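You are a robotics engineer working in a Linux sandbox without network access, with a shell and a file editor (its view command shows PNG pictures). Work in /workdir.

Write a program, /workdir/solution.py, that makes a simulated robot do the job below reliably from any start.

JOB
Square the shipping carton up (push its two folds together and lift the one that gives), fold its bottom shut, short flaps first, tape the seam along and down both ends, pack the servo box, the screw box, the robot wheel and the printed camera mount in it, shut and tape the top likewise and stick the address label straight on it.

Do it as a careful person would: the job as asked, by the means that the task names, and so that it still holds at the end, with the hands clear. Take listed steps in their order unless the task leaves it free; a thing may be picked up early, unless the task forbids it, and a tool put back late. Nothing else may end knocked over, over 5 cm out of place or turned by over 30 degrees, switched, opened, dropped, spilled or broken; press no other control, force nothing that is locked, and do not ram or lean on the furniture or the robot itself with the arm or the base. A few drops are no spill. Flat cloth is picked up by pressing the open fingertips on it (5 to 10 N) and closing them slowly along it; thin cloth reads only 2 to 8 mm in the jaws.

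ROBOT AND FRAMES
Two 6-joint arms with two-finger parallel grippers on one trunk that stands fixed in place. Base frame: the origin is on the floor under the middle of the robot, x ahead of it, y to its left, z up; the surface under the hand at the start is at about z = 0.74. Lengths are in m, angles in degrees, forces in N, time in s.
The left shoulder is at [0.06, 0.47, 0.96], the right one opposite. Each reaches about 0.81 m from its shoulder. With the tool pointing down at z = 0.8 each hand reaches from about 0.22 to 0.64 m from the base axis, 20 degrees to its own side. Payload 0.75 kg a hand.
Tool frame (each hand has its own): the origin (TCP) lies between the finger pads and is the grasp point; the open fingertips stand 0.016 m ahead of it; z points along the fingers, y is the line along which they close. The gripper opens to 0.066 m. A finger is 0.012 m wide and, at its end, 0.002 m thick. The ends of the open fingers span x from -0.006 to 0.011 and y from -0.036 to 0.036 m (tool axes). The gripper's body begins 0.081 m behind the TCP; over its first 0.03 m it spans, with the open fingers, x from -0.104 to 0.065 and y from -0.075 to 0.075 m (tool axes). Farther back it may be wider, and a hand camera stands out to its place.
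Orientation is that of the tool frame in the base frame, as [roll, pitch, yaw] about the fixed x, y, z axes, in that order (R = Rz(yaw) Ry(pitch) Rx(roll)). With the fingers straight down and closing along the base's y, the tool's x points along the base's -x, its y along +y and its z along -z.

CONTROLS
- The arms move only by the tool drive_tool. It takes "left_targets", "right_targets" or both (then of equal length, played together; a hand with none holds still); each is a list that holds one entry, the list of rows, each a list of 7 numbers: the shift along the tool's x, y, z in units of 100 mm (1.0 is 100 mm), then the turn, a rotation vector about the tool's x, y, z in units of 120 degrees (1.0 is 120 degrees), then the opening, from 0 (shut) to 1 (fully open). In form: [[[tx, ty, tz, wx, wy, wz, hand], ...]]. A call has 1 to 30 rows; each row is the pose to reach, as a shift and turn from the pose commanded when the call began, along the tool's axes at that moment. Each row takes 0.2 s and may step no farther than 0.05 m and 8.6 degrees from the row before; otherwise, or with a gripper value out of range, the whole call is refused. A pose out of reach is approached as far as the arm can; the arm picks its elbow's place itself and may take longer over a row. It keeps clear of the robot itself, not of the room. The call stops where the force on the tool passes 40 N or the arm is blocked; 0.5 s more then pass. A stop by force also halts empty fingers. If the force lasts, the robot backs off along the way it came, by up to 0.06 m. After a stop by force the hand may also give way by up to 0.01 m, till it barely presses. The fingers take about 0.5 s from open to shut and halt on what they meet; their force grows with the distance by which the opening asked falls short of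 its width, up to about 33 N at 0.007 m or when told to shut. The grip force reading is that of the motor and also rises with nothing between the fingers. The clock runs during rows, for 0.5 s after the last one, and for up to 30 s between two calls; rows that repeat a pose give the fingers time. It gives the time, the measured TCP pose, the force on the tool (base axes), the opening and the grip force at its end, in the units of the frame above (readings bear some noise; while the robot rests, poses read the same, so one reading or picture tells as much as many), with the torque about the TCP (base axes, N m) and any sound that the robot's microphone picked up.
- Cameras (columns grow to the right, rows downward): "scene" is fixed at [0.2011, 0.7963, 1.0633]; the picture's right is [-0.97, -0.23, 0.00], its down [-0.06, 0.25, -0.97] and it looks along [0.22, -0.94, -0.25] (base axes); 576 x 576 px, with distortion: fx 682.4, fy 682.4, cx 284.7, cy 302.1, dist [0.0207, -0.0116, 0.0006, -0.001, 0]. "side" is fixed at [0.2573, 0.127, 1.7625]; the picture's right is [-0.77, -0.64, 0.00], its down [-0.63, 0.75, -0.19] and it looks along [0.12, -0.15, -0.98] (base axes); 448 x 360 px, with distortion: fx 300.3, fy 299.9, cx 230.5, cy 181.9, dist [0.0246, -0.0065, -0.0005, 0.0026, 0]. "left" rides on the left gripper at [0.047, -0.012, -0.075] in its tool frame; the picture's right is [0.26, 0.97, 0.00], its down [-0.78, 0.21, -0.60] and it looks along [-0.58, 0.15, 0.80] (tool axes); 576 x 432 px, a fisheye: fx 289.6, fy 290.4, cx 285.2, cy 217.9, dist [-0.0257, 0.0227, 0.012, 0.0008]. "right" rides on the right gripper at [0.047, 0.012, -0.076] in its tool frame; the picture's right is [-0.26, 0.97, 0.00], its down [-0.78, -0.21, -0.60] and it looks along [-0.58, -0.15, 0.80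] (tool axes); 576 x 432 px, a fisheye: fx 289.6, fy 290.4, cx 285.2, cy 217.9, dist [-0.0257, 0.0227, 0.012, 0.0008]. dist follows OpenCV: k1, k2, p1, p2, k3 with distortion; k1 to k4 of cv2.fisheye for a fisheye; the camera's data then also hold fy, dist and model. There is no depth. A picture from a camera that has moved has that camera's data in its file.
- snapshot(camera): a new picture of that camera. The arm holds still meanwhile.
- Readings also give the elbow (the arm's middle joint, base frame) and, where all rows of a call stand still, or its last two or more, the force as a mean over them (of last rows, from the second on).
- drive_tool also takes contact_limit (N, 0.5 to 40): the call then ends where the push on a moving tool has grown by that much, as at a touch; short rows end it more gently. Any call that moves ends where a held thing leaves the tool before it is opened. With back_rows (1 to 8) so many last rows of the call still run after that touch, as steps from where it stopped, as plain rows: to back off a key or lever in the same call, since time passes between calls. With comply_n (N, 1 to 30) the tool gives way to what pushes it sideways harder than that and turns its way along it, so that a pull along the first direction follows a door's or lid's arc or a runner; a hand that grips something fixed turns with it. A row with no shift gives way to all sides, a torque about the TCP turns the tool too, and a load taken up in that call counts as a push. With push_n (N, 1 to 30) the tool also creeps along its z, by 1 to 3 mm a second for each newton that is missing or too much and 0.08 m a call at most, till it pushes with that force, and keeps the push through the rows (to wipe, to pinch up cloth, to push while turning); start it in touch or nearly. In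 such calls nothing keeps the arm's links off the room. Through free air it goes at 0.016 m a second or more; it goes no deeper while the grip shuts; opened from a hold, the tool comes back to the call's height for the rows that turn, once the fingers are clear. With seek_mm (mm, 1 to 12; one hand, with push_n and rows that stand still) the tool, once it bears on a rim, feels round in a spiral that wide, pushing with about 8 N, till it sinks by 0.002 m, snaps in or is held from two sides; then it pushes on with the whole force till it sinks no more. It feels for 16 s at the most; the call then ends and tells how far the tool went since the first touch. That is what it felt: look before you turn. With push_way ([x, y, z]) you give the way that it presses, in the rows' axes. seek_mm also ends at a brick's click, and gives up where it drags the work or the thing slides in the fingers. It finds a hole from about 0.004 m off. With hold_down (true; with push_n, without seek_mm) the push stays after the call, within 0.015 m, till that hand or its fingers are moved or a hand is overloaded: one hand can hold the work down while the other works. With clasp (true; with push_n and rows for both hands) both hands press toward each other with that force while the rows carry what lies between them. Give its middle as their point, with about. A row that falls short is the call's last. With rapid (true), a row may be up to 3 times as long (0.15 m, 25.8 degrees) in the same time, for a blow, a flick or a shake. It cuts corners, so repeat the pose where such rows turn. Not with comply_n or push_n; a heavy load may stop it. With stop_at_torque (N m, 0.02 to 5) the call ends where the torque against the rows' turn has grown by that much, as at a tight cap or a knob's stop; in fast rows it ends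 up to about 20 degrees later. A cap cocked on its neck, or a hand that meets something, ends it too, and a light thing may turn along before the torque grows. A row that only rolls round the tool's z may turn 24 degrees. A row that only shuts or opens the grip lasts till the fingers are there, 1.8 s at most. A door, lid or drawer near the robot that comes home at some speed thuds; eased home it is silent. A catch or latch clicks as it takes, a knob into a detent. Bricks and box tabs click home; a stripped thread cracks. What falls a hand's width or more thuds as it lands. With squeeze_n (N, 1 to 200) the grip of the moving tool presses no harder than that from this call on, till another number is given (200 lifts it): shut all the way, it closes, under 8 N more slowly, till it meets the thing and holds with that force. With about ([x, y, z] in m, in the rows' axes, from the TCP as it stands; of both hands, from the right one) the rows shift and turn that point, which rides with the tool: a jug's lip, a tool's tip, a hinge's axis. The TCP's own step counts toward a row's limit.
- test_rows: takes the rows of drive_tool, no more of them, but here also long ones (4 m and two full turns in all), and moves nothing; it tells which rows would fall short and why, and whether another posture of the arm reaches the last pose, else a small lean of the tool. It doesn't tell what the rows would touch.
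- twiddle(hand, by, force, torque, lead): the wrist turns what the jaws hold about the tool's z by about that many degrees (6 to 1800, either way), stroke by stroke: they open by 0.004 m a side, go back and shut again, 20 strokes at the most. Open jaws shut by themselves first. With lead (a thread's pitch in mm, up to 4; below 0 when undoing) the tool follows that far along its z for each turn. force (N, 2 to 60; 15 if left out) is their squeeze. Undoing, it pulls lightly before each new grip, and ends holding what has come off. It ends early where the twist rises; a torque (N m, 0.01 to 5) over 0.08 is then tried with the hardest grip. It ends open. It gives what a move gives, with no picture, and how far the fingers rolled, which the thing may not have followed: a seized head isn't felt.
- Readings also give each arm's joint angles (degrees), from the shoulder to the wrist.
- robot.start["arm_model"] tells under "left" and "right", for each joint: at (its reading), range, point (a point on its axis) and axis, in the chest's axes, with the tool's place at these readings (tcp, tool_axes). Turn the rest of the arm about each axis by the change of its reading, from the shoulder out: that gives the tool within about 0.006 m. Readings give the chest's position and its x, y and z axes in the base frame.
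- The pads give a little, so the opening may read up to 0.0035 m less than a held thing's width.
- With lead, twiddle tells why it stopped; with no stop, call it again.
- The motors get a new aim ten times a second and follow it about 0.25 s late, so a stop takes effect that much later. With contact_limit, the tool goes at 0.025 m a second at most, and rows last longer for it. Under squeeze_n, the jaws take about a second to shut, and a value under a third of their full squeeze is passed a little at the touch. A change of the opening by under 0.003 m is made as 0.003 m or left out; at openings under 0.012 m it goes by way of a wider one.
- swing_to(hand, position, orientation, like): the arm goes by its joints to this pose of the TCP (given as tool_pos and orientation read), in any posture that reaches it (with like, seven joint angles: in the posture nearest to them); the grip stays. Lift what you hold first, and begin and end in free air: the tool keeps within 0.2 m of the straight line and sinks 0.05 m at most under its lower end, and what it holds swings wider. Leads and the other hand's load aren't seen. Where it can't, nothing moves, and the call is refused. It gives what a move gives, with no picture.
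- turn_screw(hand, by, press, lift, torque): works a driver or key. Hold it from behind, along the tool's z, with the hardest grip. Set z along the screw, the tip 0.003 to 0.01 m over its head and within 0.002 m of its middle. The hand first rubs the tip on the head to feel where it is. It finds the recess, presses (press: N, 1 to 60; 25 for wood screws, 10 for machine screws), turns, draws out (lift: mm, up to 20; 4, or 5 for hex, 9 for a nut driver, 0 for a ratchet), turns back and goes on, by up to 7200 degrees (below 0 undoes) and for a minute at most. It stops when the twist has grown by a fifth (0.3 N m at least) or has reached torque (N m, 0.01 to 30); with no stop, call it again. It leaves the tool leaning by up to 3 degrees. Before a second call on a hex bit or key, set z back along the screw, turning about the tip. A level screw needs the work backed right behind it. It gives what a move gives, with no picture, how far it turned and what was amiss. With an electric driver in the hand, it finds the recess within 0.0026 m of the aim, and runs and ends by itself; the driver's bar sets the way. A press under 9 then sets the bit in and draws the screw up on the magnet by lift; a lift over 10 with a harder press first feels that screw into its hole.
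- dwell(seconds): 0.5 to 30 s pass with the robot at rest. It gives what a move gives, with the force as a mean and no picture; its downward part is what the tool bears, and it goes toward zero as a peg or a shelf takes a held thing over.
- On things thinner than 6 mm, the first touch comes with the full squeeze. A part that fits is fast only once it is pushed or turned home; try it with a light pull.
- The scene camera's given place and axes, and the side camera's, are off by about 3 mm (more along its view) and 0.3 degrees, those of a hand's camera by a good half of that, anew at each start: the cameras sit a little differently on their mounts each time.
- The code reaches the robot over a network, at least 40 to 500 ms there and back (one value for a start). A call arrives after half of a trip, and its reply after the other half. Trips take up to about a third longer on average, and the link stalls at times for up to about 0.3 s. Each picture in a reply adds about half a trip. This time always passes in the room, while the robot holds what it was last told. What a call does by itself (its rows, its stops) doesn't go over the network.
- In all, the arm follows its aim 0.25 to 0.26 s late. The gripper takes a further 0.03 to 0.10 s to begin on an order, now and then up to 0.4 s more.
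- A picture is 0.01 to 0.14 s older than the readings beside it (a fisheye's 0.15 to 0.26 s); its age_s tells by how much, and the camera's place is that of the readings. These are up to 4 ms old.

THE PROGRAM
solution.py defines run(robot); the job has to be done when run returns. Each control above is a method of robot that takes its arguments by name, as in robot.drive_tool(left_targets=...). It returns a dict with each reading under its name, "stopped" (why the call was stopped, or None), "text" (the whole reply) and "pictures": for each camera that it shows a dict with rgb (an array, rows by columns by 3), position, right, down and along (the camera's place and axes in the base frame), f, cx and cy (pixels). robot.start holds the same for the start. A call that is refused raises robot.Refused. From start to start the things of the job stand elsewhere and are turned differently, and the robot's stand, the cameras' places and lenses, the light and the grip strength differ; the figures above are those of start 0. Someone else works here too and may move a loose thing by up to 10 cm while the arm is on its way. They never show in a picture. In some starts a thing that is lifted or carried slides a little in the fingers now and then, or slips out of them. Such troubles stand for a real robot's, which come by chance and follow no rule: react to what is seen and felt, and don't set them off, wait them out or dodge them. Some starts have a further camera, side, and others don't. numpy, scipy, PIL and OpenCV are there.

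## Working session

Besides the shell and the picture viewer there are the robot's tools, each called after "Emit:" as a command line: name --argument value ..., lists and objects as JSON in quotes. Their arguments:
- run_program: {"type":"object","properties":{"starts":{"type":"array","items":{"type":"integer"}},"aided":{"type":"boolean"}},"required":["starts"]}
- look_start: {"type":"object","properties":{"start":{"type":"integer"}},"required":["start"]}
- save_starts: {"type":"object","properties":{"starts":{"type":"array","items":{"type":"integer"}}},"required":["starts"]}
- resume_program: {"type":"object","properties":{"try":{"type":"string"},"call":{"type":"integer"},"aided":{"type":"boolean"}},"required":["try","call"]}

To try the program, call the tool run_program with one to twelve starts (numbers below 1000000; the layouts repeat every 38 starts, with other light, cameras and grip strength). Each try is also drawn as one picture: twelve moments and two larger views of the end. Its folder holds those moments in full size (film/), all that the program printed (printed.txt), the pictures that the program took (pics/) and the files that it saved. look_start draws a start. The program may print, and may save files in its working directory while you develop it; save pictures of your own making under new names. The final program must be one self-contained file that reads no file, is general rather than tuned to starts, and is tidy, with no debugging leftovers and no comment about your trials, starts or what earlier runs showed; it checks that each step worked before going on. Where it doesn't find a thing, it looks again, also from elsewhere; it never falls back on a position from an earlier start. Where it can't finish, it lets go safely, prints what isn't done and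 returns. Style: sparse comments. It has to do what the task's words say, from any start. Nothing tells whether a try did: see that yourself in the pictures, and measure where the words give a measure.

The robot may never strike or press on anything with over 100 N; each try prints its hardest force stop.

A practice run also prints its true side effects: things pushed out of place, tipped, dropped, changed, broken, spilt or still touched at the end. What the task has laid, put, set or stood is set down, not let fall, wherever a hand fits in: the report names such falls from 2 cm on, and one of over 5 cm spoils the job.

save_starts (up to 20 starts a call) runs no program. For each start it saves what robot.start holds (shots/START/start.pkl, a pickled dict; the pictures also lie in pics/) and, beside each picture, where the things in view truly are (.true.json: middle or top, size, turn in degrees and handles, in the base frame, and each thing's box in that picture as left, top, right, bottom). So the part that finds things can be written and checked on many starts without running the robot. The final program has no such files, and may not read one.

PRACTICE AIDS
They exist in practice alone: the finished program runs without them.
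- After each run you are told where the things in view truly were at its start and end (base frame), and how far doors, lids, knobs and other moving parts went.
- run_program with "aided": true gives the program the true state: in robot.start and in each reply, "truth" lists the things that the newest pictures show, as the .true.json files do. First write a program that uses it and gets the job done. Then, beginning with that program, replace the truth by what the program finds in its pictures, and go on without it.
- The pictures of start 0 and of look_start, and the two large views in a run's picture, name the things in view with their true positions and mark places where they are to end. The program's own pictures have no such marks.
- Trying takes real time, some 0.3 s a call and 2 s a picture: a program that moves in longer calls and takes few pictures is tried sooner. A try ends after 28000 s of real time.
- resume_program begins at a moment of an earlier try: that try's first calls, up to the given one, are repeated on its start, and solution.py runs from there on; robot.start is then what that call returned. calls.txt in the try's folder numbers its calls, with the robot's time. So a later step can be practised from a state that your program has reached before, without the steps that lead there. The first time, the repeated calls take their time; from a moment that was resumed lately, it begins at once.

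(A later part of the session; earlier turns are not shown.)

```bash
cd /workdir && cat src/see.py src/shapes.py
```

```text
# ----------------------------------------------------------- model fitting

def block(centre, axes, size):
    """The six faces of a cuboid, each as a corner and two sides."""
    e = (axes * np.asarray(size)).T
    low = centre - e.sum(0) / 2
    return np.array([[low + k * e[i], e[i - 1], e[i - 2]] for i in range(3) for k in (0, 1)])


def hits(eye, rays, faces):
    """Distance along each ray to each face, infinite where it misses."""
    n = np.cross(faces[:, 1], faces[:, 2])
    nn = (n * n).sum(1)[:, None]
    first, second = np.cross(faces[:, 2], n) / nn, np.cross(n, faces[:, 1]) / nn
    rel = eye - faces[:, 0]
    t = -(rel * n).sum(1) / (rays @ n.T + 1e-15)
    s, r = (rel * first).sum(1) + t * (rays @ first.T), (rel * second).sum(1) + t * (rays @ second.T)
    return np.where((t > 0) & (s >= 0) & (s <= 1) & (r >= 0) & (r <= 1), t, np.inf)


class Edges:
    """Points on the visible edges of some faces, each matched to an edge in the picture."""

    def __init__(self, shot, colour, faces, reach):
        self.shot = shot
        spacing = 0.01 if colour == 'card' else 0.005
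        index, place, way = [], [], []
        for i in range(len(faces)):
            for k in (0, 1):
                n = max(1, round(norm(faces[i, 1 + k]) / spacing))
                for side in (0, 1):
                    for t in (np.arange(n) + 0.5) / n:
                        index.append(i)
                        place.append((1, t, side) if k == 0 else (1, side, t))
                        way.append(1 + k)
        self.index, self.place = np.array(index), np.array(place)
        points = self.points(faces)
        px = shot.project(points)
        along = shot.project(points + faces[self.index, way] * 1e-3) - px
        normal = np.column_stack([along[:, 1], -along[:, 0]]) / (np.linalg.norm(along, axis=1)[:, None] + 1e-12)
        depth = np.linalg.norm(points - shot.eye, axis=1)
        seen = hits(shot.eye, (points - shot.eye) / depth[:, None], faces).min(1) > depth - 0.004
        seen &= shot.inside(px) & ((points - shot.eye) @ shot.axes[:, 2] > 0.2 * depth)
        fore, aft, *close = (hits(shot.eye, shot.rays(px + k * normal), faces) for k in (3.5, -3.5, 0.7, -0.7))
        free = [np.isinf(t.min(1)) for t in (fore, aft, *close)]
        outline = (free[0] != free[1]) & np.where(free[0], free[2], free[3])
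        n = np.cross(faces[:, 1], faces[:, 2])
        n /= np.linalg.norm(n, axis=1)[:, None]
        crease = ~free[0] & ~free[1] & (np.abs((n[fore.argmin(1)] * n[aft.argmin(1)]).sum(1)) < 0.85)
        keep = seen & (outline | crease)
        normal[free[1]] *= -1
        self.index, self.place, self.found, self.normal, self.outline = (
            v[keep] for v in (self.index, self.place, px, normal, outline))
        self.sure = self.shown = np.zeros(0)
        if keep.any():
            self.search(colour, reach)

    def points(self, faces):
        return np.einsum('ij,ijk->ik', self.place, faces[self.index])

    def search(self, colour, reach):
        shot, k = self.shot, np.arange(-reach - 4, reach + 4.1)
        line = self.found[:, None] + k[None, :, None] * self.normal[:, None]
        log, own = shot.at(shot.log, line), shot.at(shot.colour(colour), line)
        blind = 1 - shot.inside(line) * (1 if colour in ('slate', 'pale') else 1 - shot.at(shot.colour('dark'), line))
        step = np.linalg.norm(log[:, 2:] - log[:, :-2], axis=2)
        before, step, after = step[:, 2:-4], step[:, 3:-3], step[:, 4:-2]
        inner, outer = np.maximum(own[:, :-8], own[:, 1:-7]), np.minimum(own[:, 8:], own[:, 7:-1])
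        hidden = np.maximum(blind[:, 8:], blind[:, :-8])
        fits = np.where(self.outline[:, None], inner * (1 - 0.8 * outer), 0.5 * inner * outer) * (1 - hidden)
        score = fits * np.tanh(step / 0.25) * (step >= before) * (step > after)
        best = (score * np.exp(-0.7 * (k[4:-4] / reach) ** 2)).argmax(1)
        pick = (np.arange(len(best)), best)
        shift = k[4:-4][best] + 0.5 * (before[pick] - after[pick]) / np.minimum(before[pick] - 2 * step[pick] + after[pick], -1e-6)
        self.found = self.found + shift[:, None] * self.normal
        self.sure, self.shown = score[pick], self.outline & (hidden[:, reach] < 0.5)

    def misses(self, faces):
        return ((self.shot.project(self.points(faces)) - self.found) * self.normal).sum(1)


class Fit:
    """Moves the numbers x of a model, which gives (colour, faces) pairs, till its edges meet those in the pictures."""

    def __init__(self, shots, model, x, sigma, reaches=(14, 9, 6, 4, 3), prior=None):
        x, sigma = np.array(x, float), np.array(sigma, float)
        prior = x if prior is None else prior
        for reach in reaches:
            edges = [(i, Edges(shot, *part, reach)) for i, part in enumerate(model(x)) for shot in shots]
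            sure = np.concatenate([e.sure for _, e in edges])

            def misses(x):
                parts = model(x)
                return np.concatenate([e.misses(parts[i][1]) for i, e in edges])
            r = misses(x)
            J = np.column_stack([misses(x + d) - r for d in np.diag(sigma) * 1e-3]) * 1e3
            step = np.zeros(len(x))
            for scale in (1, 0.6, 0.4, 0.3):
                weight = sure / (1 + ((r + J @ step) / (scale * reach)) ** 2) ** 2 / (0.5 * reach) ** 2
                H = J.T @ (J * weight[:, None]) + np.eye(len(x))
                step = -np.linalg.solve(H, J.T @ (weight * r) + (x - prior) / sigma)
            x = x + sigma * step
        met = (np.abs(misses(x)) < 2) & (sure > 0.15)
        shown = np.concatenate([e.shown for _, e in edges]) > 0
        self.x, self.spread = x, sigma * np.sqrt(np.diag(np.linalg.inv(H)))
        self.count, self.share = int(met.sum()), (met & shown).sum() / (shown.sum() + 5)


class Sketch:
    """A coarse copy of a picture that tells how well some card faces explain its colours and edges."""

    def __init__(self, shot, near):
        px = shot.project(near)
        low, high = np.clip([px.min(0), px.max(0)], 0, shot.rgb.shape[1::-1])
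        px = np.stack(np.meshgrid(*(np.arange(a, b + 9, 3) for a, b in zip(low, high))), -1)
        self.eye, self.rays, seen = shot.eye, shot.rays(px).reshape(-1, 3), shot.inside(px)
        self.card, log = (2 * shot.at(shot.colour('card'), px) - 1) * seen, shot.at(shot.log, px)
        self.steps = []
        for axis, kernel in enumerate((np.ones((3, 1)), np.ones((1, 3)))):
            step = np.tanh(np.linalg.norm(np.diff(log, axis=axis), axis=2) / 0.2)
            self.steps.append(((step + cv2.dilate(step, kernel)) / 2 - 0.4) * np.delete(seen, 0, axis))

    def scores(self, faces, index, options):
        """One score for each option of the face at an index."""
        depths = hits(self.eye, self.rays, np.delete(faces, index, 0))
        depth = depths.min(1)
        rest = np.where(np.isinf(depth), -1, depths.argmin(1))
        scores = []
        for face in options:
            ids = np.where(hits(self.eye, self.rays, face[None])[:, 0] < depth, len(faces), rest).reshape(self.card.shape)
            scores.append(0.3 * self.card[ids >= 0].sum() + sum(step[np.diff(ids, axis=axis) != 0].sum() for axis, step in enumerate(self.steps)))
        return np.array(scores)


def swung(shots, model, x):
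    """The standing carton with each flap turned to where the pictures show it best."""
    faces = model(*x[:4], *[-45] * 4)[1]
    near = np.concatenate([faces[:, 0] + a * faces[:, 1] + b * faces[:, 2] for a in (0, 0.5, 1) for b in (0, 1.3)])
    x, sketches = np.array(x, float), [Sketch(shot, near) for shot in shots]
    for i in (4, 6, 5, 7) * 2:
        angles = np.arange(-60, 93, 3) if i % 2 == 0 else np.arange(-51, 103, 3)
        options = [model(*x[:i], angle, *x[i + 1:])[1][i] for angle in angles]
        x[i] = angles[(sum(sketch.scores(model(*x)[1], i, options) for sketch in sketches) - np.abs(angles - x[i]) / 20).argmax()]
    return x


def overlay(shots, model, x, steps):
    """Moves the first numbers of a model, in ever smaller steps, to where it covers most of its colour and least else."""
    def cover(x):
        corners = np.einsum('kj,ijl->ikl', rim, model(x)[1])
        total = 0
        for shot, worth in zip(shots, worths):
            mask = np.zeros(worth.shape, np.uint8)
            for face in (4 * shot.project(corners)).astype(np.int32):
                cv2.fillPoly(mask, [face], 1, shift=4)
            total += worth[mask > 0].sum()
        return total

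    rim = np.array([(1, *k) for k in ((0, 0), (0.5, 0), (1, 0), (1, 0.5), (1, 1), (0.5, 1), (0, 1), (0, 0.5))])
    worths = [((2 * shot.colour(model(x)[0]) - 1) * (1 - (0 if shot.fingers is None else shot.fingers)))[::4, ::4] for shot in shots]
    best, moves = (cover(x), np.array(x, float)), np.eye(len(x))[:len(steps)] * np.array(steps)[:, None]
    for scale in (1, 1, 1, 1, 0.5, 0.5, 0.5, 0.25, 0.25):
        for move in moves * scale:
            best = max([best] + [(cover(best[1] + k * move), best[1] + k * move) for k in (-1, 1)], key=lambda b: b[0])
    return best[1]


def spot(shots, colour, z, patches, area, yaws, pitch=0.003):
    """The best match, seen from above, of rectangles (weight, x, y, length, width): x, y, yaw and its score."""
    n = math.ceil(max(math.hypot(abs(x) + a / 2, abs(y) + b / 2) for _, x, y, a, b in patches) / pitch)
    points = grid(*((low - n * pitch, high + n * pitch) for low, high in area), pitch, z)
    votes = count = 0
    for shot in shots:
        px = shot.project(points)
        seen = shot.inside(px) * ramp(np.linalg.norm(points - shot.eye, axis=-1), 0.8, 0.35)
        votes, count = votes + seen * (2 * shot.at(shot.colour(colour), px) - 1), count + seen
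    plan = np.where(count > 0.02, votes / (count + 0.3), -0.7).astype(np.float32)
    cells, best = (np.indices((2 * n + 1,) * 2) - n) * pitch, (0, 0, 0, -1)
    for yaw in yaws:
        u, w = cells[0] * cos(yaw) + cells[1] * sin(yaw), cells[1] * cos(yaw) - cells[0] * sin(yaw)
        mask = np.zeros(u.shape, np.float32)
        for weight, x, y, a, b in patches:
            mask[(np.abs(u - x) < a / 2) & (np.abs(w - y) < b / 2)] = weight
        mask = np.where(mask > 0, mask / mask[mask > 0].sum(), -mask / mask[mask < 0].sum()) / 2
        _, score, _, (j, i) = cv2.minMaxLoc(cv2.matchTemplate(plan, mask, cv2.TM_CCORR))
        best = max(best, (*points[i + n, j + n, :2], yaw, score), key=lambda b: b[3])
    return vec(*best[:3]), best[3]


def ringed(length, width, ring):
    return (-1, 0, 0, length + 2 * ring, width + 2 * ring), (1, 0, 0, length, width)


# -------------------------------------------------------------- the things

LONG, WIDE, TALL, FLAP, CARD = 0.21, 0.15, 0.101, 0.0755, 0.0035
ITEMS = {'servo box': ('blue', vec(0.068, 0.046, 0.028)), 'screw box': ('green', vec(0.056, 0.040, 0.032)),
         'robot wheel': ('orange', vec(0.053, 0.053, 0.022)), 'camera mount': ('yellow', vec(0.048, 0.036, 0.035))}
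LABEL, LABEL_Z, LABEL_ASIDE = vec(0.114, 0.076), 0.815, 0.032
GUN_Z = TABLE + 0.029
ON_FLAPS, ON_BOTTOM = 0.126, 0.054
HANDLE, REEL, GUN_GRIP = vec(-0.0915, -0.018, 0), vec(0.036, 0.01, 0), vec(-0.085, -0.018, 0)
ROLLER = vec(0, -0.032, 0.233)


def carton(origin, axes, square=90.0, near=(0, 0, 0, 0), far=(0, 0, 0, 0)):
    """Walls, then the flaps at +z (near) and at -z (far), each in the order -y, +x, +y, -x; z runs through the tube."""
    slope = heading(square)
    corner = -(LONG * X + WIDE * slope) / 2
    walls, flaps = [], {1: [], -1: []}
    for i, (way, length) in enumerate(((X, LONG), (slope, WIDE), (-X, LONG), (-slope, WIDE))):
        out = vec(way[1], -way[0], 0)
        high = TALL / 2 - 0.004 * (i % 2)
        lap = CARD * sin(square)
        walls.append([corner + CARD * out - lap * way - high * Z, (length + 2 * lap) * way, 2 * high * Z])
        for end, angles in ((1, near), (-1, far)):
            c, s = cos(angles[i]), sin(angles[i])
            flaps[end].append([corner + CARD * 0.75 * (out * c + end * Z * s) + 0.002 * way + end * high * Z,
                               (length - 0.004) * way, FLAP * (end * Z * c - out * s)])
        corner = corner + length * way
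    faces = np.array(walls + flaps[1] + flaps[-1]) @ axes.T
    faces[:, 0] += origin
    return faces


def lying(x, y, yaw, square=2.0, far=0):
    """The tube on its front wall, whose middle is at x, y."""
    u = heading(yaw)
    centre = vec(x, y, TABLE + CARD) + WIDE / 2 * (u * cos(square) + Z * sin(square))
    return 'card', carton(centre, np.column_stack([u, Z, np.cross(u, Z)]), square, far=[far] * 4)


def standing(depth, x, y, yaw, square, *flaps):
    """The tube on end, with its middle at a depth over the table."""
    return 'card', carton(vec(x, y, TABLE + depth), turn(Z, yaw), square, flaps, [90 * (depth < ON_FLAPS)] * 4)


def item(name, x, y, yaw):
    colour, size = ITEMS[name]
    axes = turn(Z, yaw)
    if colour != 'yellow':
        return colour, block(vec(x, y, TABLE + size[2] / 2), axes, size)
    u, w = axes.T[:2] * size[:2, None]
    corner = vec(x, y, TABLE + 0.002) - (u + w) / 2
    return colour, np.array([[corner, u, w]] + [[corner + k * u + 0.2 * w, 0.6 * w, 0.03 * Z] for k in (0, 1)])


def label(x, y, yaw, z=LABEL_Z):
    u, w = turn(Z, yaw).T[:2] * LABEL[:, None]
    return 'pale', np.array([[vec(x, y, z) - (u + w) / 2, u, w]])


def held_label(x, y, yaw, z):
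    """The label drooping from its pinched end, whose middle is at x, y, z."""
    across = LABEL[1] * heading(yaw + 90)
    corner, faces = vec(x, y, z) - across / 2, []
    for dip in (22, 33, 37):
        faces.append([corner, LABEL[0] / 3 * slant(heading(yaw), dip), across])
        corner = corner + faces[-1][1]
    return 'pale', np.array(faces)


def gun_frame(x, y, yaw, roll=0):
    """The gun's middle and axes when it rests on a side or, rolled by a quarter turn, on an edge."""
    pitch, height = {-90: (21, 0.049), 90: (6.5, 0.046)}.get(roll, (0, 0.029))
    return vec(x, y, TABLE + height), turn(Z, yaw) @ turn(Y, -pitch) @ turn(X, roll)


def handle(*place):
    centre, axes = gun_frame(*place)
    return 'red', block(centre + axes @ HANDLE, axes, (0.123, 0.02, 0.033))


def reel(*place):
    centre, axes = gun_frame(*place)
    return 'tape', np.concatenate([block(centre + axes @ REEL, axes @ turn(Z, k), (0.103, 0.028, 0.048)) for k in range(0, 180, 30)])
```

```bash
cd /workdir && cat src/scene.py src/room.py src/plan.py src/main.py mk.sh
```

```text
# ------------------------------------------------------------------ finding

PLACE = vec(0.02, 0.02, 15)
BENCH, WHOLE_TOP = ((0.2, 0.7), (-0.35, 0.42)), ((0.2, 0.7), (-0.6, 0.45))


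def around(place, reach=0.13):
    return tuple((v - reach, v + reach) for v in place[:2])


def spot_flat(shots):
    (x, y, yaw), score = spot(shots, 'card', TABLE, ringed(0.36, 0.25, 0.04), ((0.25, 0.65), (-0.55, 0.2)), range(-175, 5, 5), 0.006)
    return np.r_[(x, y) - WIDE / 2 * heading(yaw)[:2], yaw]


def spot_item(shots, name, area=BENCH):
    colour, size = ITEMS[name]
    if colour == 'orange':
        return spot(shots, colour, TABLE + size[2], ringed(0.034, 0.034, 0.014), area, (0, 45), 0.002)
    return spot(shots, colour, TABLE + 0.6 * size[2], ringed(*size[:2], 0.018), area, range(0, 180, 15))


def calibrate(arms, shots):
    """Finds each arm's joint and camera offsets as those with which all its pictures agree about the flat carton and two boxes."""
    def things(x, which, count):
        for arm, faults in zip(which, x[3 * count:].reshape(len(which), -1)):
            for shot in shots[arm]:
                shot.place(faults)
        return [lying(*x[:3])] + [item(name, *x[3 + 3 * i:6 + 3 * i]) for i, name in enumerate(boxes[:count - 1])]

    left, right = arms
    boxes, rough = list(ITEMS)[:2], (36, 28, 22, 16, 12, 8, 5)
    first = Fit(shots[right], lambda x: things(x, [right], 1), np.r_[spot_flat(shots[right]), 0 * FAULTS], np.r_[PLACE * 2, FAULTS], rough)
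    places = np.concatenate([first.x[:3]] + [spot_item(shots[left], name)[0] for name in boxes])
    second = Fit(shots[left], lambda x: things(x, [left], 3), np.r_[places, 0 * FAULTS], np.r_[PLACE / 2, PLACE * 2, PLACE * 2, FAULTS], rough)
    both = Fit(shots[left] + shots[right], lambda x: things(x, arms, 3), np.r_[second.x, first.x[3:]],
               np.r_[np.tile(PLACE * 2, 3), FAULTS, FAULTS], (16, 10, 6, 4, 3), np.r_[second.x[:9], 0 * FAULTS, 0 * FAULTS])
    things(both.x, arms, 3)
    return both.x[9:].reshape(2, -1) if both.share > 0.65 else None


def find_flat(shots):
    fit = Fit(shots, lambda x: [lying(*x)], spot_flat(shots), PLACE)
    return fit.x if fit.share > 0.6 else None


def best_fit(shots, model, guesses, sigma, good=0.8):
    """The best of the fits from some first guesses, then from where these lead by colour; ends early at a good one."""
    best = None
    for k, guess in enumerate(list(guesses) * 2):
        if k >= len(guesses):
            guess = overlay(shots, lambda x: model(*x), guess, 1.5 * sigma[:4])
        fit = Fit(shots, lambda x: [model(*x)], guess, sigma, (30, 20, 14, 9, 6, 4, 3)[2 * (k >= len(guesses)):])
        best = fit if best is None or fit.share > best.share else best
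        if best.share > good:
            break
    return best


def fit_box(shots, depth, guesses, shut):
    model, sigma = functools.partial(standing, depth), np.r_[PLACE, 5, [20] * 4]
    if shut:
        fit = best_fit(shots, lambda *x: model(*x, *[90] * 4), [guess[:4] for guess in guesses], sigma[:4])
        fit.x = np.r_[fit.x, [90] * 4]
        return fit
    fit = best_fit(shots, model, guesses, sigma)
    other = swung(shots, model, fit.x)
    wrong = np.abs(other - fit.x) > 25
    if wrong[4::2].any() or wrong.any() and max(fit.x[4::2]) < 30:
        return Fit(shots, lambda x: [model(*x)], np.where(wrong, other, fit.x), sigma, (9, 6, 4, 3))
    return fit


def find_item(shots, name, area=BENCH):
    place, score = spot_item(shots, name, area)
    if name == 'robot wheel' or score < 0.25:
        return place if score >= 0.25 else None
    guesses = [overlay(shots, lambda x: item(name, *x), place + (0, 0, k), (0.007, 0.007, 12)) for k in (0, 45, 90, 135)]
    best = max((Fit(shots, lambda x: [item(name, *x)], guess, PLACE, (10, 6, 4, 3)) for guess in guesses), key=lambda fit: fit.share)
    return best.x if best.share > 0.3 else None


def find_label(shots, area=((0.35, 0.75), (-0.3, 0.4))):
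    """The label's middle and the way from its loose end to the feeder."""
    patches = (-1, 0, 0, 0.17, 0.17), (1, 0, 0, 0.115, 0.115), (-1, -0.026, 0, *LABEL), (0, -0.08, 0, 0.04, 0.2)
    (x, y, yaw), score = spot(shots, 'slate', LABEL_Z, patches, area, range(-70, 71, 7), 0.004)
    fit = max((Fit(shots, lambda x: [label(*x)], (x - back * cos(yaw), y - back * sin(yaw), yaw), PLACE, (10, 6, 4, 3))
               for back in (0.026, 0.014, 0.002, 0.038)), key=lambda fit: fit.share)
    return fit.x if score > 0.25 and fit.share > 0.25 else None


def find_gun(shots, area=((0.3, 0.68), (-0.78, -0.2))):
    patches = (-1, -0.035, 0, 0.28, 0.11), (1, -0.09, -0.018, 0.12, 0.022), (1, 0.036, 0.01, 0.05, 0.05)
    place, score = spot(shots, 'red', GUN_Z + 0.02, patches, area, range(-60, 61, 5), 0.004)
    fit = Fit(shots, lambda x: [handle(*x)], place, PLACE, (10, 6, 4, 3))
    return fit.x if score > 0.35 and fit.share > 0.3 else None


def find_fallen(shots):
    """The gun's place and roll, however it has come to rest."""
    (x, y, way), _ = spot(shots, 'red', GUN_Z + 0.01, ringed(0.11, 0.024, 0.02), ((0.15, 0.72), (-0.85, 0.2)), range(0, 180, 6), 0.004)
    found = []
    for yaw, roll in itertools.product((way, way - 180), (0, 180, -90, 90)):
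        guess = np.r_[(x, y) - (gun_frame(0, 0, yaw, roll)[1] @ HANDLE)[:2], yaw]
        fit = Fit(shots, lambda x: [handle(*x, roll), reel(*x, roll)], guess, PLACE, (14, 9, 6, 4, 3))
        found.append((fit.count, np.r_[fit.x, roll]))
    count, place = max(found, key=lambda k: k[0])
    return place if count > 200 else None


def find_rims(shots):
    """Where the table's usable part ends towards the robot and on the left."""
    def rim(points, axis):
        top = np.mean([np.where(s.inside(px := s.project(points)), 2 * s.at(s.colour('pale'), px) - 1, 0) for s in shots], 0)
        run = np.cumsum(np.percentile(top, 70, axis=1 - axis))
        return run.argmin() if axis == 0 else run.argmax()
    front = max(0.15 + 0.005 * rim(grid((0.15, 0.4), (-0.55, 0.2), 0.005), 0), 0.225)
    return front, 0.1 + 0.005 * rim(grid((front + 0.02, 0.55), (0.1, 0.6), 0.005), 1)


def least_tape(shots, top, way, across):
    """By how much the worst stretch of half a seam and its tail is more orange than the card beside it, in its best view."""
    stretches = [(top + k * way, way, Z) for k in (0.01, 0.03, 0.05, 0.07, 0.09)] + [(top + 0.1085 * way - k * Z, Z, way) for k in (0.02, 0.04)]
    contrasts = []
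    for middle, along, normal in stretches:
        points = middle + vec(-0.046, -0.038, -0.014, -0.008, 0.008, 0.014, 0.038, 0.046)[:, None, None] * across + np.linspace(-0.006, 0.006, 5)[:, None] * along
        views = [shot.at(shot.a - shot.b, px).mean(1) for shot in shots
                 if shot.inside(px := shot.project(points)).all() and unit(shot.eye - middle) @ normal > 0.2]
        contrasts.append(max((np.median(view[2:6]) - np.median(view[[0, 1, 6, 7]]) for view in views), default=0))
    return min(contrasts)


# ---------------------------------------------------------------- clearance

def solid(x, y, yaw, size, ahead=0.0, aside=0.0, above=0.0):
    """An upright cuboid on or over the table: its centre, axes and half size."""
    axes = turn(Z, yaw)
    return vec(x, y, TABLE) + axes @ vec(ahead, aside, above + size[2] / 2), axes, vec(*size) / 2


def clearance(points, solids):
    return min((np.linalg.norm(np.maximum(np.abs((points - centre) @ axes) - half, 0), axis=1).min()
                for centre, axes, half in solids), default=1.0)


def hand_points(poses, opening):
    fingers = [(x, s * (opening / 2 + out), z) for s in (1, -1) for x in (-0.006, 0.008)
               for out, z in ((0.002, TIP), (0.008, -0.01), (0.016, -0.035), (0.026, -0.06))]
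    rail = [(x, y, z) for x in (-0.03, 0.022) for y in (-0.075, -0.04, 0, 0.04, 0.075) for z in (-0.081, -0.105)]
    bracket = [(x, y, z) for y in (-0.021, 0.021) for x, z in ((-0.065, -0.085), (-0.104, -0.098), (-0.104, -0.135))]
    camera = [(0.065, y, z) for y in (-0.025, 0.025) for z in (-0.078, -0.11)]
    own = np.array(fingers + rail + bracket + camera)
    return np.concatenate([pose[0] + own @ pose[1].T for pose in poses])


def footprint(x, y, yaw, length, width, ahead=0.0):
    u, w = np.meshgrid(np.linspace(-0.5, 0.5, 13) * length + ahead, np.linspace(-0.5, 0.5, 9) * width)
    return vec(x, y, TABLE + 0.005) + np.outer(u, heading(yaw)) + np.outer(w, heading(yaw + 90))


def flat_print(place):
    return footprint(*place, 0.366, 0.252, WIDE / 2)


def by_tip(tip, R):
    return tip - TIP * R[:, 2], R


# ----------------------------------------------------------------- planning

def grasps(name):
    """Turn against the item, dip and width of each grip on two opposite sides."""
    colour, size = ITEMS[name]
    turns = range(0, 360, 30) if colour == 'orange' else (90, 270) if colour == 'yellow' else (0, 180, 90, 270)
    return [(k, dip, size[0] if k % 180 else size[1]) for k in turns for dip in (90, 78, 66, 54, 42, 102, 114)
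            if size[0] < 0.06 or k % 180 == 0]


def holding(place, grasp):
    return vec(place[0], place[1], TABLE + 0.021), pointing(place[2] + grasp[0], grasp[1])


def hover(pose, by=0.1):
    return pose[0] + by * unit(Z - pose[1][:, 2]), pose[1]


def moved(pose, by):
    return (pose[0] + by, *pose[1:])


def edge_on(tip, azimuth, dip, across=None):
    """Shut fingers with the flat of their tip ahead, the camera towards the robot."""
    return by_tip(tip, frame(slant(heading(azimuth), dip), x=heading(wrap(azimuth + 90, 180) + 180 if across is None else across)))


def by_pad(spot, azimuth, dip, gap):
    """Open fingers, one over the other, with the end of the lower one's pad at a spot."""
    p, R = edge_on(spot, azimuth, dip)
    return p + R[:, 1] * np.sign(R[2, 1]) * gap / 2, R, gap


def near_fold(place, skew, dip=55, raised=0.0):
    """The left hand at the fold that stays down; raised turns that fold up about the front wall's other end."""
    tip = vec(place[0], place[1], TABLE + 0.001) + heading(place[2]) * (LONG / 2 - 0.003 - LONG * cos(raised)) + Z * LONG * sin(raised)
    return edge_on(tip, place[2] + skew, 55 + (dip - 55) * raised / 50)


def far_fold(place, square):
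    """The right hand with the edge of its tip in the fold that rises."""
    tip = vec(place[0], place[1], TABLE + 0.0077) + heading(place[2]) * (LONG / 2 + 0.003 + WIDE * cos(square))
    return edge_on(tip + Z * (WIDE - 0.017) * sin(square), place[2] + 180, 70)


def stand_path(start, end, depth, along, dip):
    """The left hand on the upper flap while the tube turns from its front wall onto the end that is depth from its middle."""
    path = []
    for t in np.linspace(0, 1, 10):
        x, y, yaw = start[:3] + (end - start[:3]) * t
        u, tip = heading(yaw), 90 * t
        centre = vec(x, y, TABLE + 0.0785 * cos(tip) + depth * sin(tip))
        path.append((centre + turn(u, 90 - tip) @ (along * u + 0.0769 * heading(yaw + 90) + 0.115 * Z),
                     turn(u, min(90 - tip, 72)) @ pointing(yaw, dip)))
    return path


def standing_up(arm, start, end, depth):
    return max((stand_path(start, end, depth, *grip) for grip in ((-0.04, 50), (-0.055, 50), (-0.055, 42), (-0.055, 57), (-0.06, 35))),
               key=lambda path: min(arm.ease(path), 14))


def pressing(side, places, spot, dip):
    """An open hand on one spot of the flat carton at each of its places."""
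    tips = [vec(x, y, TABLE + 0.009) + turn(Z, yaw) @ vec(*spot, 0) for x, y, yaw in places]
    azimuth = bearing(tips[0] + tips[-1] - 2 * shoulder(side)) - (places[0][2] + places[-1][2]) / 2
    return [by_tip(tip, pointing(azimuth + place[2], dip)) for tip, place in zip(tips, places)]


def on_label(end, yaw, dip, skew):
    """The left hand on the faces of the label's end, which slopes down by dip."""
    R = turn(heading(yaw + 90), dip) @ frame(heading(yaw + skew), x=heading(yaw + skew - 90))
    return by_tip(end + 0.013 * slant(heading(yaw), dip), R)


SLOTS = {'servo box': (-0.03, 1), 'screw box': (-0.025, -1), 'robot wheel': (0.045, -1), 'camera mount': (0.035, 1)}
ROUND_ABOUT = 'robot wheel', 'camera mount'


def run(robot):
    job = Job(robot)
    steps = [('finding the things', job.survey), ('squaring the carton up', job.square_up),
             ('standing it bottom up', lambda: job.stand(ON_FLAPS)), ('folding the bottom', job.fold), ('taping the bottom', job.seal),
             ('laying it over', job.tip_over), ('standing it upright', lambda: job.stand(ON_BOTTOM)),
             *[('packing the ' + name, functools.partial(job.pack, name)) for name in ITEMS],
             ('folding the top', job.fold), ('taping the top', job.seal), ('sticking the label on', job.stick_label),
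             ('putting the label feeder back', job.return_feeder)]
    troubles = []
    while steps and len(troubles) < 6:
        try:
            if troubles:
                job.let_go()
                job.review()
            steps[0][1]()
            steps, troubles = steps[1:], []
        except (Failed, robot.Refused) as trouble:
            troubles.append(trouble)
    try:
        job.let_go()
    except (Failed, robot.Refused) as trouble:
        print('The hands may not be clear:', trouble)
    if steps:
        print('Not done: %s (%s)' % (', '.join(name for name, _ in steps), troubles[0]))
#!/bin/bash
# mk.sh file... : builds solution.py from parts (bare names are src/NAME.py)
cd /workdir; : > solution.py
for f in "$@"; do if [ -f "$f" ]; then cat "$f"; else cat src/$f.py; fi >> solution.py; done
python3 -m py_compile solution.py
```

```bash
cd /workdir && cat src/job1.py
```

```text
# ------------------------------------------------------------------ the job

SURVEY = (((0.34, 0.10, 1.03, -25, 95), (0.32, -0.47, 1.05, 0, 95)), ((0.33, 0.24, 1.05, -10, 102), (0.36, -0.22, 1.06, 0, 104)),
          ((0.42, 0.14, 1.0, -90, 62), (0.42, -0.33, 1.0, 90, 66)), ((0.30, 0.12, 1.02, -10, 66), (0.30, -0.25, 1.02, 5, 68)))
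FARTHER = (((0.33, 0.02, 1.02, -50, 80), (0.33, -0.58, 1.03, -20, 85)), ((0.42, 0.3, 1.03, -20, 85), (0.38, -0.1, 1.02, 40, 80)))
OVER_GUN = ((0.36, -0.22, 1.06, 0, 104), (0.42, -0.32, 1.02, -90, 62), (0.32, -0.44, 1.05, 0, 92), (0.36, -0.6, 1.04, -15, 88),
            (0.4, -0.66, 1.0, 70, 62))
HIGH = 1.05


def posed(x, y, z, azimuth, dip):
    return vec(x, y, z), pointing(azimuth, dip)


class Bench:
    """Knows where the things lie, and moves the items and the flat carton about."""

    def __init__(self, robot):
        self.bot = Robot(robot)
        self.left, self.right = self.arms = self.bot.arms
        self.items, self.gun, self.label = {}, None, None
        self.tube = self.box = self.depth = None
        self.taped = self.shut = self.astray = False
        self.slid = 0.0

    @property
    def flat(self):
        return self.tube[:3]

    @property
    def dock(self):
        """Where the left hand lays an item for the right hand."""
        return vec(self.front + 0.05, (self.site if self.box is None else self.box)[1] + 0.18)

    @property
    def height(self):
        """The height at which the hands pass over the carton."""
        lying = 0.97 if self.tube is not None and self.tube[3] > 10 else 0.9
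        return lying if self.box is None else max(lying, TABLE + self.depth + 0.18)

    def views(self, stations, arms=None):
        shots = []
        for station in stations:
            paths = {arm: [posed(x, y, max(z, self.height + 0.01), *way)] for arm, (x, y, z, *way) in zip(arms or self.arms, station)}
            self.bot.travel(paths, 0, OPEN)
            shots += [self.bot.look(arm) for arm in paths]
        return shots

    def survey(self):
        every = []
        for stations in (SURVEY, FARTHER, SURVEY):
            every += self.views(stations)
            shots = {arm: [shot for shot in every if shot.arm is arm] for arm in self.arms}
            for arm in self.arms:
                arm.white = np.median([shot.white for shot in shots[arm]], 0)
                dark = np.max([shot.light for shot in shots[arm]], 0) < -0.6
                arm.fingers = cv2.dilate(dark.astype(np.float32), np.ones((5, 5)))
                for shot in shots[arm]:
                    shot.balance(arm.white)
                    shot.fingers = arm.fingers
            faults = calibrate(self.arms, shots)
            if faults is None:
                continue
            for arm, found in zip(self.arms, faults):
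                arm.recalibrate(found)
            carton, label, gun = find_flat(every), find_label(every), find_gun(every)
            items = {name: find_item(every, name) for name in ITEMS}
            if not any(place is None for place in (carton, label, gun, *items.values())):
                self.tube, self.label, self.gun, self.items = np.r_[carton, 0], label, gun, items
                self.front, self.end = find_rims(every)
                return self.choose_site()
        raise Failed('the carton, the items, the label and the tape gun were not all found')

    def fixtures(self):
        return [solid(0, 0, 0, (0.36, 1.4, 0.1)), solid(*self.label, (0.122, 0.122, 0.078), 0.026), solid(*self.label, (*LABEL, 0.028), above=0.05),
                solid(*self.gun, (0.13, 0.03, 0.048), -0.09, -0.018), solid(*self.gun, (0.07, 0.104, 0.058), 0.036, 0.01),
                solid(*self.gun, (0.104, 0.07, 0.058), 0.036, 0.01), solid(*self.gun, (0.07, 0.06, 0.058), 0.12, -0.033)]

    def loose(self, but=None):
        return [solid(*place, ITEMS[name][1]) for name, place in self.items.items() if name != but]

    def watch(self, target, arms=None, wide=1.0):
        """Pictures of a spot from both sides."""
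        paths = {}
        for arm in arms or self.arms:
            azimuth = bearing(target - shoulder(arm.side))
            options = [(target - wide * far * slant(heading(azimuth + k), dip), pointing(azimuth + k, dip + 10))
                       for dip in (62, 52, 42, 72, 32) for k in (0, -20, 20) for far in (0.24, 0.3)]
            paths[arm] = [next((pose for pose in options if arm.ease([pose]) > 12 and pose[0][2] > target[2] + 0.15),
                               max(options, key=lambda pose: arm.ease([pose])))]
        self.bot.travel(paths, self.height, OPEN)
        return [self.bot.look(arm) for arm in paths]

    def rest(self, *arms):
        poses = {arm: posed(0.3, 0.36 * arm.side, HIGH, -25 * arm.side, 85) for arm in arms}
        paths = {arm: [pose] for arm, pose in poses.items() if norm(arm.goal[0] - pose[0]) > 0.02}
        if paths:
            self.bot.travel(paths, HIGH, OPEN)

    def other(self, arm):
        return self.right if arm is self.left else self.left

    def follow(self, paths, step, gain=0.5):
        """Goes from pose to pose, correcting on the way; gives up where a hand is held up."""
        for poses in zip(*paths.values()):
            self.bot.move({arm: [pose] for arm, pose in zip(paths, poses)}, step=step, insist=1)
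            if min(arm.short[2] for arm in paths) < -0.03:
                return
            for arm in paths:
                arm.correct(gain)

    def withdraw(self, paths):
        """Takes the strain off the hands at the first pose of their paths before they go on, so that nothing comes along."""
        for arm in paths:
            arm.trim = np.zeros(6)
        self.bot.move({arm: path[:1] for arm, path in paths.items()}, step=0.02, insist=1)
        self.bot.settle(*paths, within=0.005, tries=1)
        self.bot.move({arm: path[1:] for arm, path in paths.items()}, step=0.025, insist=1)

    def choose_site(self):
        """Where the carton is to stand: in reach of both hands, with room to be turned."""
        def cost(p):
            return abs(p[1] + 0.14) + abs(p[0] - 0.35) + 5 * max(0, 0.15 - clearance(p[None], self.fixtures()))
        spots = grid((min(self.front + 0.1, 0.39), 0.45), (-0.25, -0.09), 0.005).reshape(-1, 3)
        self.site = np.r_[min(spots, key=cost)[:2], -82]

    def opening(self, place, slack=1.0):
        """How the left hand leans if the carton can be opened and stood up from this place, else None."""
        solids = self.fixtures()
        spread = flat_print(place)
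        if spread[:, 0].max() > max(0.59, flat_print(self.flat)[:, 0].max()) or place[0] < self.front + 0.075 * slack:
            return None
        fars = [far_fold(place, square) for square in (0, 45, 90)]
        back = 0.015 * heading(place[2])
        if min(clearance(spread, solids), clearance(spread + 0.06 * Z, solids) - 0.004) < 0.01 * slack - 0.004:
            return None
        if clearance(hand_points(fars + [moved(fars[0], back)], 0), solids) < 0.012 * slack:
            return None
        if self.right.ease(fars) < 16 * slack:
            return None
        if any(clearance(footprint(*(place + (self.site - place) * t), 0.22, 0.252 - 0.07 * t), solids) < 0.012 * slack for t in (0.3, 0.6)):
            return None
        for skew in sorted((0, -12, -24), key=lambda skew: -min(self.left.ease([near_fold(place, skew)]), 19)) + [12]:
            low = near_fold(place, skew)
            if self.left.ease([low]) > 14 * slack and clearance(hand_points([low, moved(low, -back)], 0), solids) > 0.015 * slack:
                for dip in (55, 45, 35):
                    if self.left.ease([near_fold(place, skew, dip, raised) for raised in (0, 25, 52)]) > 10 * slack:
                        return (skew, dip) if self.left.ease(standing_up(self.left, place, self.site, ON_FLAPS)) > 7 * slack else None
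        return None

    def choose_flat(self):
        """The place nearest to where the flat carton lies from which it can be opened."""
        if self.opening(self.flat, 0.8):
            return self.flat
        places = [vec(x, y, yaw) for x in np.arange(0.3, 0.47, 0.015) for y in np.arange(-0.27, 0.03, 0.015) for yaw in range(-115, -59, 5)]
        places.sort(key=lambda place: norm((place - self.flat) * (1, 1, 0.003)))
        for slack in (1.3, 1.0, 0.8, 0.6):
            for place in places:
                if self.opening(place, slack):
                    return place
        raise Failed('there is no room to open the carton')
```

```bash
cd /workdir && cat src/job2.py
```

```text
    def body(self):
        if self.box is None:
            return solid(*self.flat, (0.366, 0.252, 0.01), WIDE / 2)
        near, far = 0.082 - FLAP * np.sin(np.radians(np.minimum(self.box[4::2], 0)))
        return solid(*self.box[:3], (0.222, near + far, 0.18), 0, (far - near) / 2)

    def obstacles(self, but=None):
        return self.fixtures() + self.loose(but) + [self.body()]

    def grade(self, arm, poses, opening, solids):
        """One where the arm is at ease in these poses and the hand well clear, below zero where they are impossible."""
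        ease = arm.ease(poses) / 12
        return min(ease, clearance(hand_points(poses, opening), solids) / 0.012 - 0.2, 1) if ease > 0 else -1

    def plan_shift(self, arm, name, targets):
        """The grade, grip and target with which an item is moved best."""
        best, around_it = (-1, None, None), self.obstacles(name)
        for grasp in grasps(name):
            pose, lean = holding(self.items[name], grasp), abs(grasp[1] - 90) / 200 + 0.3 * (grasp[2] > 0.055)
            first = self.grade(arm, [hover(pose), pose], OPEN, around_it)
            for k, target in enumerate(targets):
                if first - lean - k / 500 <= max(best[0], 0):
                    break
                pose = holding(target, grasp)
                second = self.grade(arm, [hover(pose), pose], grasp[2] + 0.012, around_it)
                best = max(best, (min(first, second) - lean - k / 500, grasp, target), key=lambda plan: plan[0])
        return best

    def search(self, name):
        for wide in (1.0, 1.3):
            place = find_item(self.watch(vec(*self.items[name][:2], TABLE), wide=wide), name, around(self.items[name], 0.2 * wide))
            if place is not None:
                break
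        else:
            place = find_item(self.views(SURVEY + FARTHER), name, WHOLE_TOP)
        if place is None:
            raise Failed('the %s is not to be found' % name)
        self.items[name] = place
        self.rest(*self.arms)

    def descend(self, arm, pose):
        """Lowers the open hand over a thing; False, with the hand raised again, if a finger lands on it."""
        for by in (0.014, 0.006, 0):
            if not self.bot.move({arm: [hover(pose, by)]}, step=0.02) or arm.pose[0][2] > hover(pose, by)[0][2] + 0.009:
                self.bot.move({arm: [hover(pose, 0.06)]}, insist=1)
                return False
        self.bot.settle(arm, within=0.003, tries=1)
        return True

    def pick(self, arm, name, grasp):
        """Looks again while it comes closer and lifts the item; False if that is not where it was or does not come along."""
        pose = holding(self.items[name], grasp)
        self.rest(self.other(arm))
        self.bot.travel({arm: [hover(pose), pose]}, self.height, OPEN)
        for _ in range(2):
            place = find_item([self.bot.look(arm)], name, around(self.items[name]))
            if place is None or norm((place - self.items[name])[:2]) > 0.02:
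                self.search(name)
                return False
            turned = 0 if name == 'robot wheel' else wrap(place[2] - self.items[name][2], 180)
            self.items[name] = np.r_[place[:2], self.items[name][2] + turned]
            pose = holding(self.items[name], grasp)
            if abs(turned) > 18 or arm.ease([hover(pose), pose]) < 1:
                return False
            self.bot.move({arm: [hover(pose, 0.04)]})
            self.bot.settle(arm)
        if not self.descend(arm, pose):
            return False
        self.bot.grip(arm, 0, squeeze_n=10)
        if not 0.015 < arm.gap < 0.062:
            self.release(arm, pose, OPEN)
            return False
        arm.carry(arm.gap, pose)
        self.bot.move({arm: [moved(pose, 0.04 * Z)]}, step=0.02)
        return True

    def open(self, arm, more=0.016):
        arm.carry()
        self.bot.grip(arm, min(arm.gap + more, OPEN), squeeze_n=200)

    def release(self, arm, pose, more=0.016):
        arm.carry()
        self.bot.move({arm: [pose]}, step=0.02)
        self.open(arm, more)
        self.bot.move({arm: [moved(pose, 0.03 * Z), moved(pose, 0.08 * Z)]}, step=0.03)

    def put_down(self, arm, pose, height):
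        self.bot.travel({arm: [moved(pose, 0.02 * Z), pose]}, height)
        self.bot.settle(arm)
        self.release(arm, pose)

    def shift(self, arm, name, grasp, target):
        """Moves an item to another place on the table; False if it has to be tried again."""
        if not self.pick(arm, name, grasp):
            return False
        pose = holding(target, grasp)
        way = np.linspace(arm.goal[0], pose[0], 12) * (1, 1, 0) + (TABLE + 0.04) * Z
        clear = clearance(way, self.fixtures()[1:] + [self.body()] * (self.box is not None)) > 0.1
        self.put_down(arm, pose, 0.82 if clear else self.height)
        self.items[name] = target
        return True

    def nudge(self, name):
        """Pushes an item that no hand can take to where one can."""
        place, solids, plans = self.items[name], self.obstacles(name), []
        spot = vec(*place[:2], TABLE + 0.009)
        for way in map(heading, range(0, 360, 20)):
            end = spot + 0.06 * way
            there = np.r_[end[:2], place[2]]
            if clearance(np.array([(spot + end) / 2, end]), solids) < 0.03 or end[0] < self.front + 0.04 or end[1] > self.end - 0.04:
                continue
            gain = 0.1 * self.handy(name, there) + 0.05 * self.graspable(self.right, name, there, solids) - norm(end[:2] - self.dock)
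            for arm, dip in itertools.product(self.arms, (75, 60, 48, 38)):
                azimuth = bearing(spot - shoulder(arm.side))
                back = 0.05 + max(0, -way @ heading(azimuth)) * 0.035 * cos(dip) / sin(dip)
                path = [edge_on(tip, azimuth, dip, azimuth - 90 * arm.side) for tip in (spot - back * way, spot, end - 0.03 * way)]
                grade = self.grade(arm, [moved(path[0], k * Z) for k in (0.06, 0.03)] + path, 0, solids)
                plans += [(min(grade, 0.7) / 4 + gain, arm, path)] * int(grade > 0.2)
        if not plans:
            raise Failed('the %s is out of reach' % name)
        _, arm, path = max(plans, key=lambda plan: plan[0])
        self.rest(self.other(arm))
        self.bot.travel({arm: [moved(path[0], 0.04 * Z)] + path}, self.height, 0)
        self.bot.settle(arm)
        self.bot.move({arm: [moved(path[0], 0.015 * Z)]}, step=0.012)
        if arm.short[2] > -0.009:
            self.bot.move({arm: path + [moved(path[-1], 0.06 * Z)]}, step=0.012)
        self.search(name)

    def standing_room(self):
        return solid(*self.site, (0.25, 0.22, 0.18))

    def graspable(self, arm, name, place, solids):
        return any(self.grade(arm, [hover(pose), pose], OPEN, solids) > 0.4
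                   for grasp in grasps(name) for pose in [holding(place, grasp)])

    def handy(self, name, place):
        """Whether the left hand can still fetch an item from a place when the carton stands."""
        return self.graspable(self.left, name, place, self.fixtures() + [self.standing_room()])

    def see_label(self):
        for wide in (1.0, 1.3, 1.0, 1.15):
            before, found = self.label, find_label(self.watch(vec(*self.label[:2], LABEL_Z), [self.left], wide), around(self.label, 0.16))
            if found is not None:
                self.label = found
                if norm((found - before) * (1, 1, 0.002)) < 0.012:
                    return
        raise Failed('the label is not on its feeder')

    def slide_feeder(self, by):
        """Pushes the label feeder to its left, or back, with an open hand."""
        arm, way = self.right if by > 0 else self.left, heading(self.label[2] + 90) * np.sign(by)
        wall = vec(*self.label[:2], TABLE + 0.03) + 0.026 * heading(self.label[2]) - 0.064 * way
        steps = (-0.018, 0.08, 0), (-0.018, 0, 0), (0, 0, 6), (abs(by) / 2, 0, 19), (abs(by), 0, 19), (abs(by) - 0.015, 0, 0), (abs(by) - 0.015, 0.08, 0)
        path = max(([(*by_tip(wall + k * way + up * Z, frame(slant(heading(bearing(way) + skew), dip), y=np.cross(Z, way))), OPEN, force * way)
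                     for k, up, force in steps] for dip in (60, 70, 50) for skew in (0, 25, -25)), key=lambda path: min(arm.ease(path), 14))
        self.rest(self.other(arm))
        self.bot.travel({arm: path}, self.height, OPEN)
        self.bot.settle(arm)
        self.follow({arm: path[1:-2]}, 0.012, 0.3)
        self.withdraw({arm: path[-2:]})
        self.rest(arm)

    def clear_site(self):
        """Where the label feeder leaves the carton no room, it is slid aside for the time being."""
        for _ in range(4):
            if self.site[1] > -0.175 + 0.015 * bool(self.slid):
                return
            by, before = -0.145 - self.site[1], self.label
            self.clear(footprint(*before[:2], before[2] + 90, 0.15 + by, 0.18, by / 2), footprint(self.dock[0], -0.03, 0, 0.2, 0.2))
            self.slide_feeder(by)
            self.see_label()
            self.slid += (self.label - before)[:2] @ heading(before[2] + 90)[:2]
            self.choose_site()

    def make_room(self, goal, way):
        """Clears the places where the carton or the hands have to go."""
        lean = self.opening(goal, 0.6)
        low = near_fold(goal, *lean)
        ring = [self.site[:2] + r * heading(k)[:2] for r in (0.08, 0.15) for k in range(0, 360, 12)]
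        busy = np.concatenate(
            [flat_print(place) for place in way[1:] + [goal] * (len(way) > 1)]
            + [footprint(*(goal + (self.site - goal) * t), 0.24, 0.26) for t in (0.3, 0.6)]
            + [hand_points([low, moved(low, -0.03 * heading(goal[2]))], 0) - 0.015 * Z, np.c_[ring, np.full(len(ring), TABLE)]])
        self.clear(busy, footprint(*self.dock, 0, 0.1, 0.1))

    def clear(self, busy, spare):
        """Moves the items that touch the busy points, or would be hard to fetch later, if possible not onto the spare ones."""
        taken = np.r_[busy, flat_print(self.flat)]
        for _ in range(14):
            names = [name for name, place in self.items.items() if clearance(busy, [solid(*place, ITEMS[name][1])]) < 0.015
                     or clearance(vec(*place[:2], TABLE)[None], [self.body()]) < 0.01 or not self.handy(name, place)]
            if not names:
                return
            for arms, avoid in ((self.arms, np.r_[taken, spare]), (self.arms, taken), ([self.right], flat_print(self.flat))):
                plans = [(*self.plan_shift(arm, name, self.parking(arm, name, avoid)), arm, name) for arm in arms for name in names]
                grade, grasp, target, arm, name = max(plans, key=lambda plan: min(plan[0], 0.3) + plan[0] / 100 + plan[3].side / 20 * (plan[0] > 0))
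                if grade > 0:
                    self.shift(arm, name, grasp, target)
                    break
            else:
                self.nudge(names[0])
        raise Failed('the items could not be moved out of the way')

    def parking(self, arm, name, spare):
        """Free places for an item, the roomiest and nearest first, each with several turns."""
        others, spots = self.fixtures() + self.loose(name) + [self.standing_room()], []
        for p in grid((self.front + 0.05, 0.6), (-0.1, self.end - 0.045), 0.02).reshape(-1, 3):
            rooms = clearance(p[None], others) - 0.035, np.linalg.norm(spare - p, axis=1).min() - 0.04
            far, left = (norm((p - shoulder(side))[:2]) for side in (arm.side, LEFT))
            if rooms[0] > 0.012 and rooms[1] > -0.02 and 0.22 < min(far, left) and max(far - 0.04, left) < 0.6:
                spots.append((0.2 * norm(p[:2] - self.items[name][:2]) + max(0, far - 0.52, left - 0.52) - min(*rooms, 0.04), *p[:2]))
        places = (vec(x, y, yaw) for _, x, y in sorted(spots)[:30] for yaw in range(0, 360, 30))
        free = (place for place in places if clearance(spare, [solid(*place, ITEMS[name][1])]) > 0.016 and self.handy(name, place))
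        return list(itertools.islice(free, 48))

    def see_flat(self, guess):
        centre = vec(guess[0], guess[1], TABLE) + WIDE / 2 * heading(guess[2])
        for wide in (1.1, 1.3):
            shots = self.watch(centre, wide=wide)
            fit = best_fit(shots, lying, (guess, spot_flat(shots)), PLACE)
            if fit.share > 0.6:
                self.tube = np.r_[fit.x, 0]
                return
        raise Failed('the flat carton is not to be seen')

    def plan_drag(self, goal):
        """The flat carton's way and the hands' paths. One hand alone either slides it by its middle or turns it by its end."""
        def room(place):
            return min(clearance(flat_print(place), self.fixtures()), 0.02)

        def press(arm, way, spots):
            paths = (pressing(arm.side, way, spot, dip) for dip in (88, 78, 70, 62) for spot in spots)
            return next((path for path in paths if self.grade(arm, [moved(path[0], 0.06 * Z)] + path[::3], OPEN, self.fixtures()) > 0.7), None)

        shares, change = np.linspace(0, 1, 7), goal - self.flat
        way = max(([self.flat + change * (t, t, t ** lead) for t in shares] for lead in (1, 2, 0.5)), key=lambda way: min(map(room, way[2:])))
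        paths = {self.left: press(self.left, way, ((-0.06, 0), (-0.06, -0.05), (-0.07, -0.08))),
                 self.right: press(self.right, way, ((0.21, 0), (0.19, -0.04), (0.19, 0.04)))}
        if None not in paths.values():
            return way, paths
        plans, middle, end = [], ((0.075, 0), (0.1, 0), (0.13, 0)), ((0.24, 0), (0.22, 0))
        for part, spots in ((change * (1, 1, 0), middle), (change * (1, 0, 0), middle), (change * (0, 0, 1), end)):
            way = list(itertools.takewhile(lambda place: room(place) > min(0.008, room(self.flat) - 0.002), (self.flat + part * t for t in shares)))
            path = len(way) > 1 and press(self.right, way, spots)
            plans += [(way, {self.right: path})] * bool(path)
        if not plans:
            raise Failed('the flat carton is out of reach')
        return min(plans, key=lambda plan: norm((plan[0][-1] - goal) * (1, 1, 0.003)))

    def drag(self, paths):
        """Presses on the flat carton and slides it."""
        if self.left not in paths:
            self.rest(self.left)
        self.bot.travel({arm: [moved(path[0], 0.02 * Z)] + path for arm, path in paths.items()}, self.height, OPEN)
        self.bot.move({arm: [path[0], (None, None, None, -9 * Z)] + [(*pose, None, 4.5 * unit(pose[0] - before[0]) - 9 * Z)
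                                                                for before, pose in zip(path, path[1:])]
                       for arm, path in paths.items()}, step=0.012, spin=4, insist=2)
        self.bot.settle(*paths, within=0.005, tries=1)
        self.bot.move({arm: [(*arm.pose, None, FREE), moved(arm.pose, 0.05 * Z)] for arm in paths}, step=0.025, insist=1)

    def lay_out(self):
        """Makes room and brings the flat carton to where both hands can open it."""
        self.clear_site()
        for _ in range(8):
            before, goal = self.flat, self.choose_flat()
            way, paths = ([goal], None) if (goal == before).all() else self.plan_drag(goal)
            self.make_room(goal, way)
            self.see_flat(before)
            if norm((self.flat - before) * (1, 1, 0.003)) < 0.02:
                if paths:
                    self.drag(paths)
                    self.see_flat(way[-1])
                if norm((self.flat - goal) * (1, 1, 0.003)) < 0.02 and self.opening(self.flat, 0.6):
                    return
        raise Failed('the flat carton could not be brought within reach')
```

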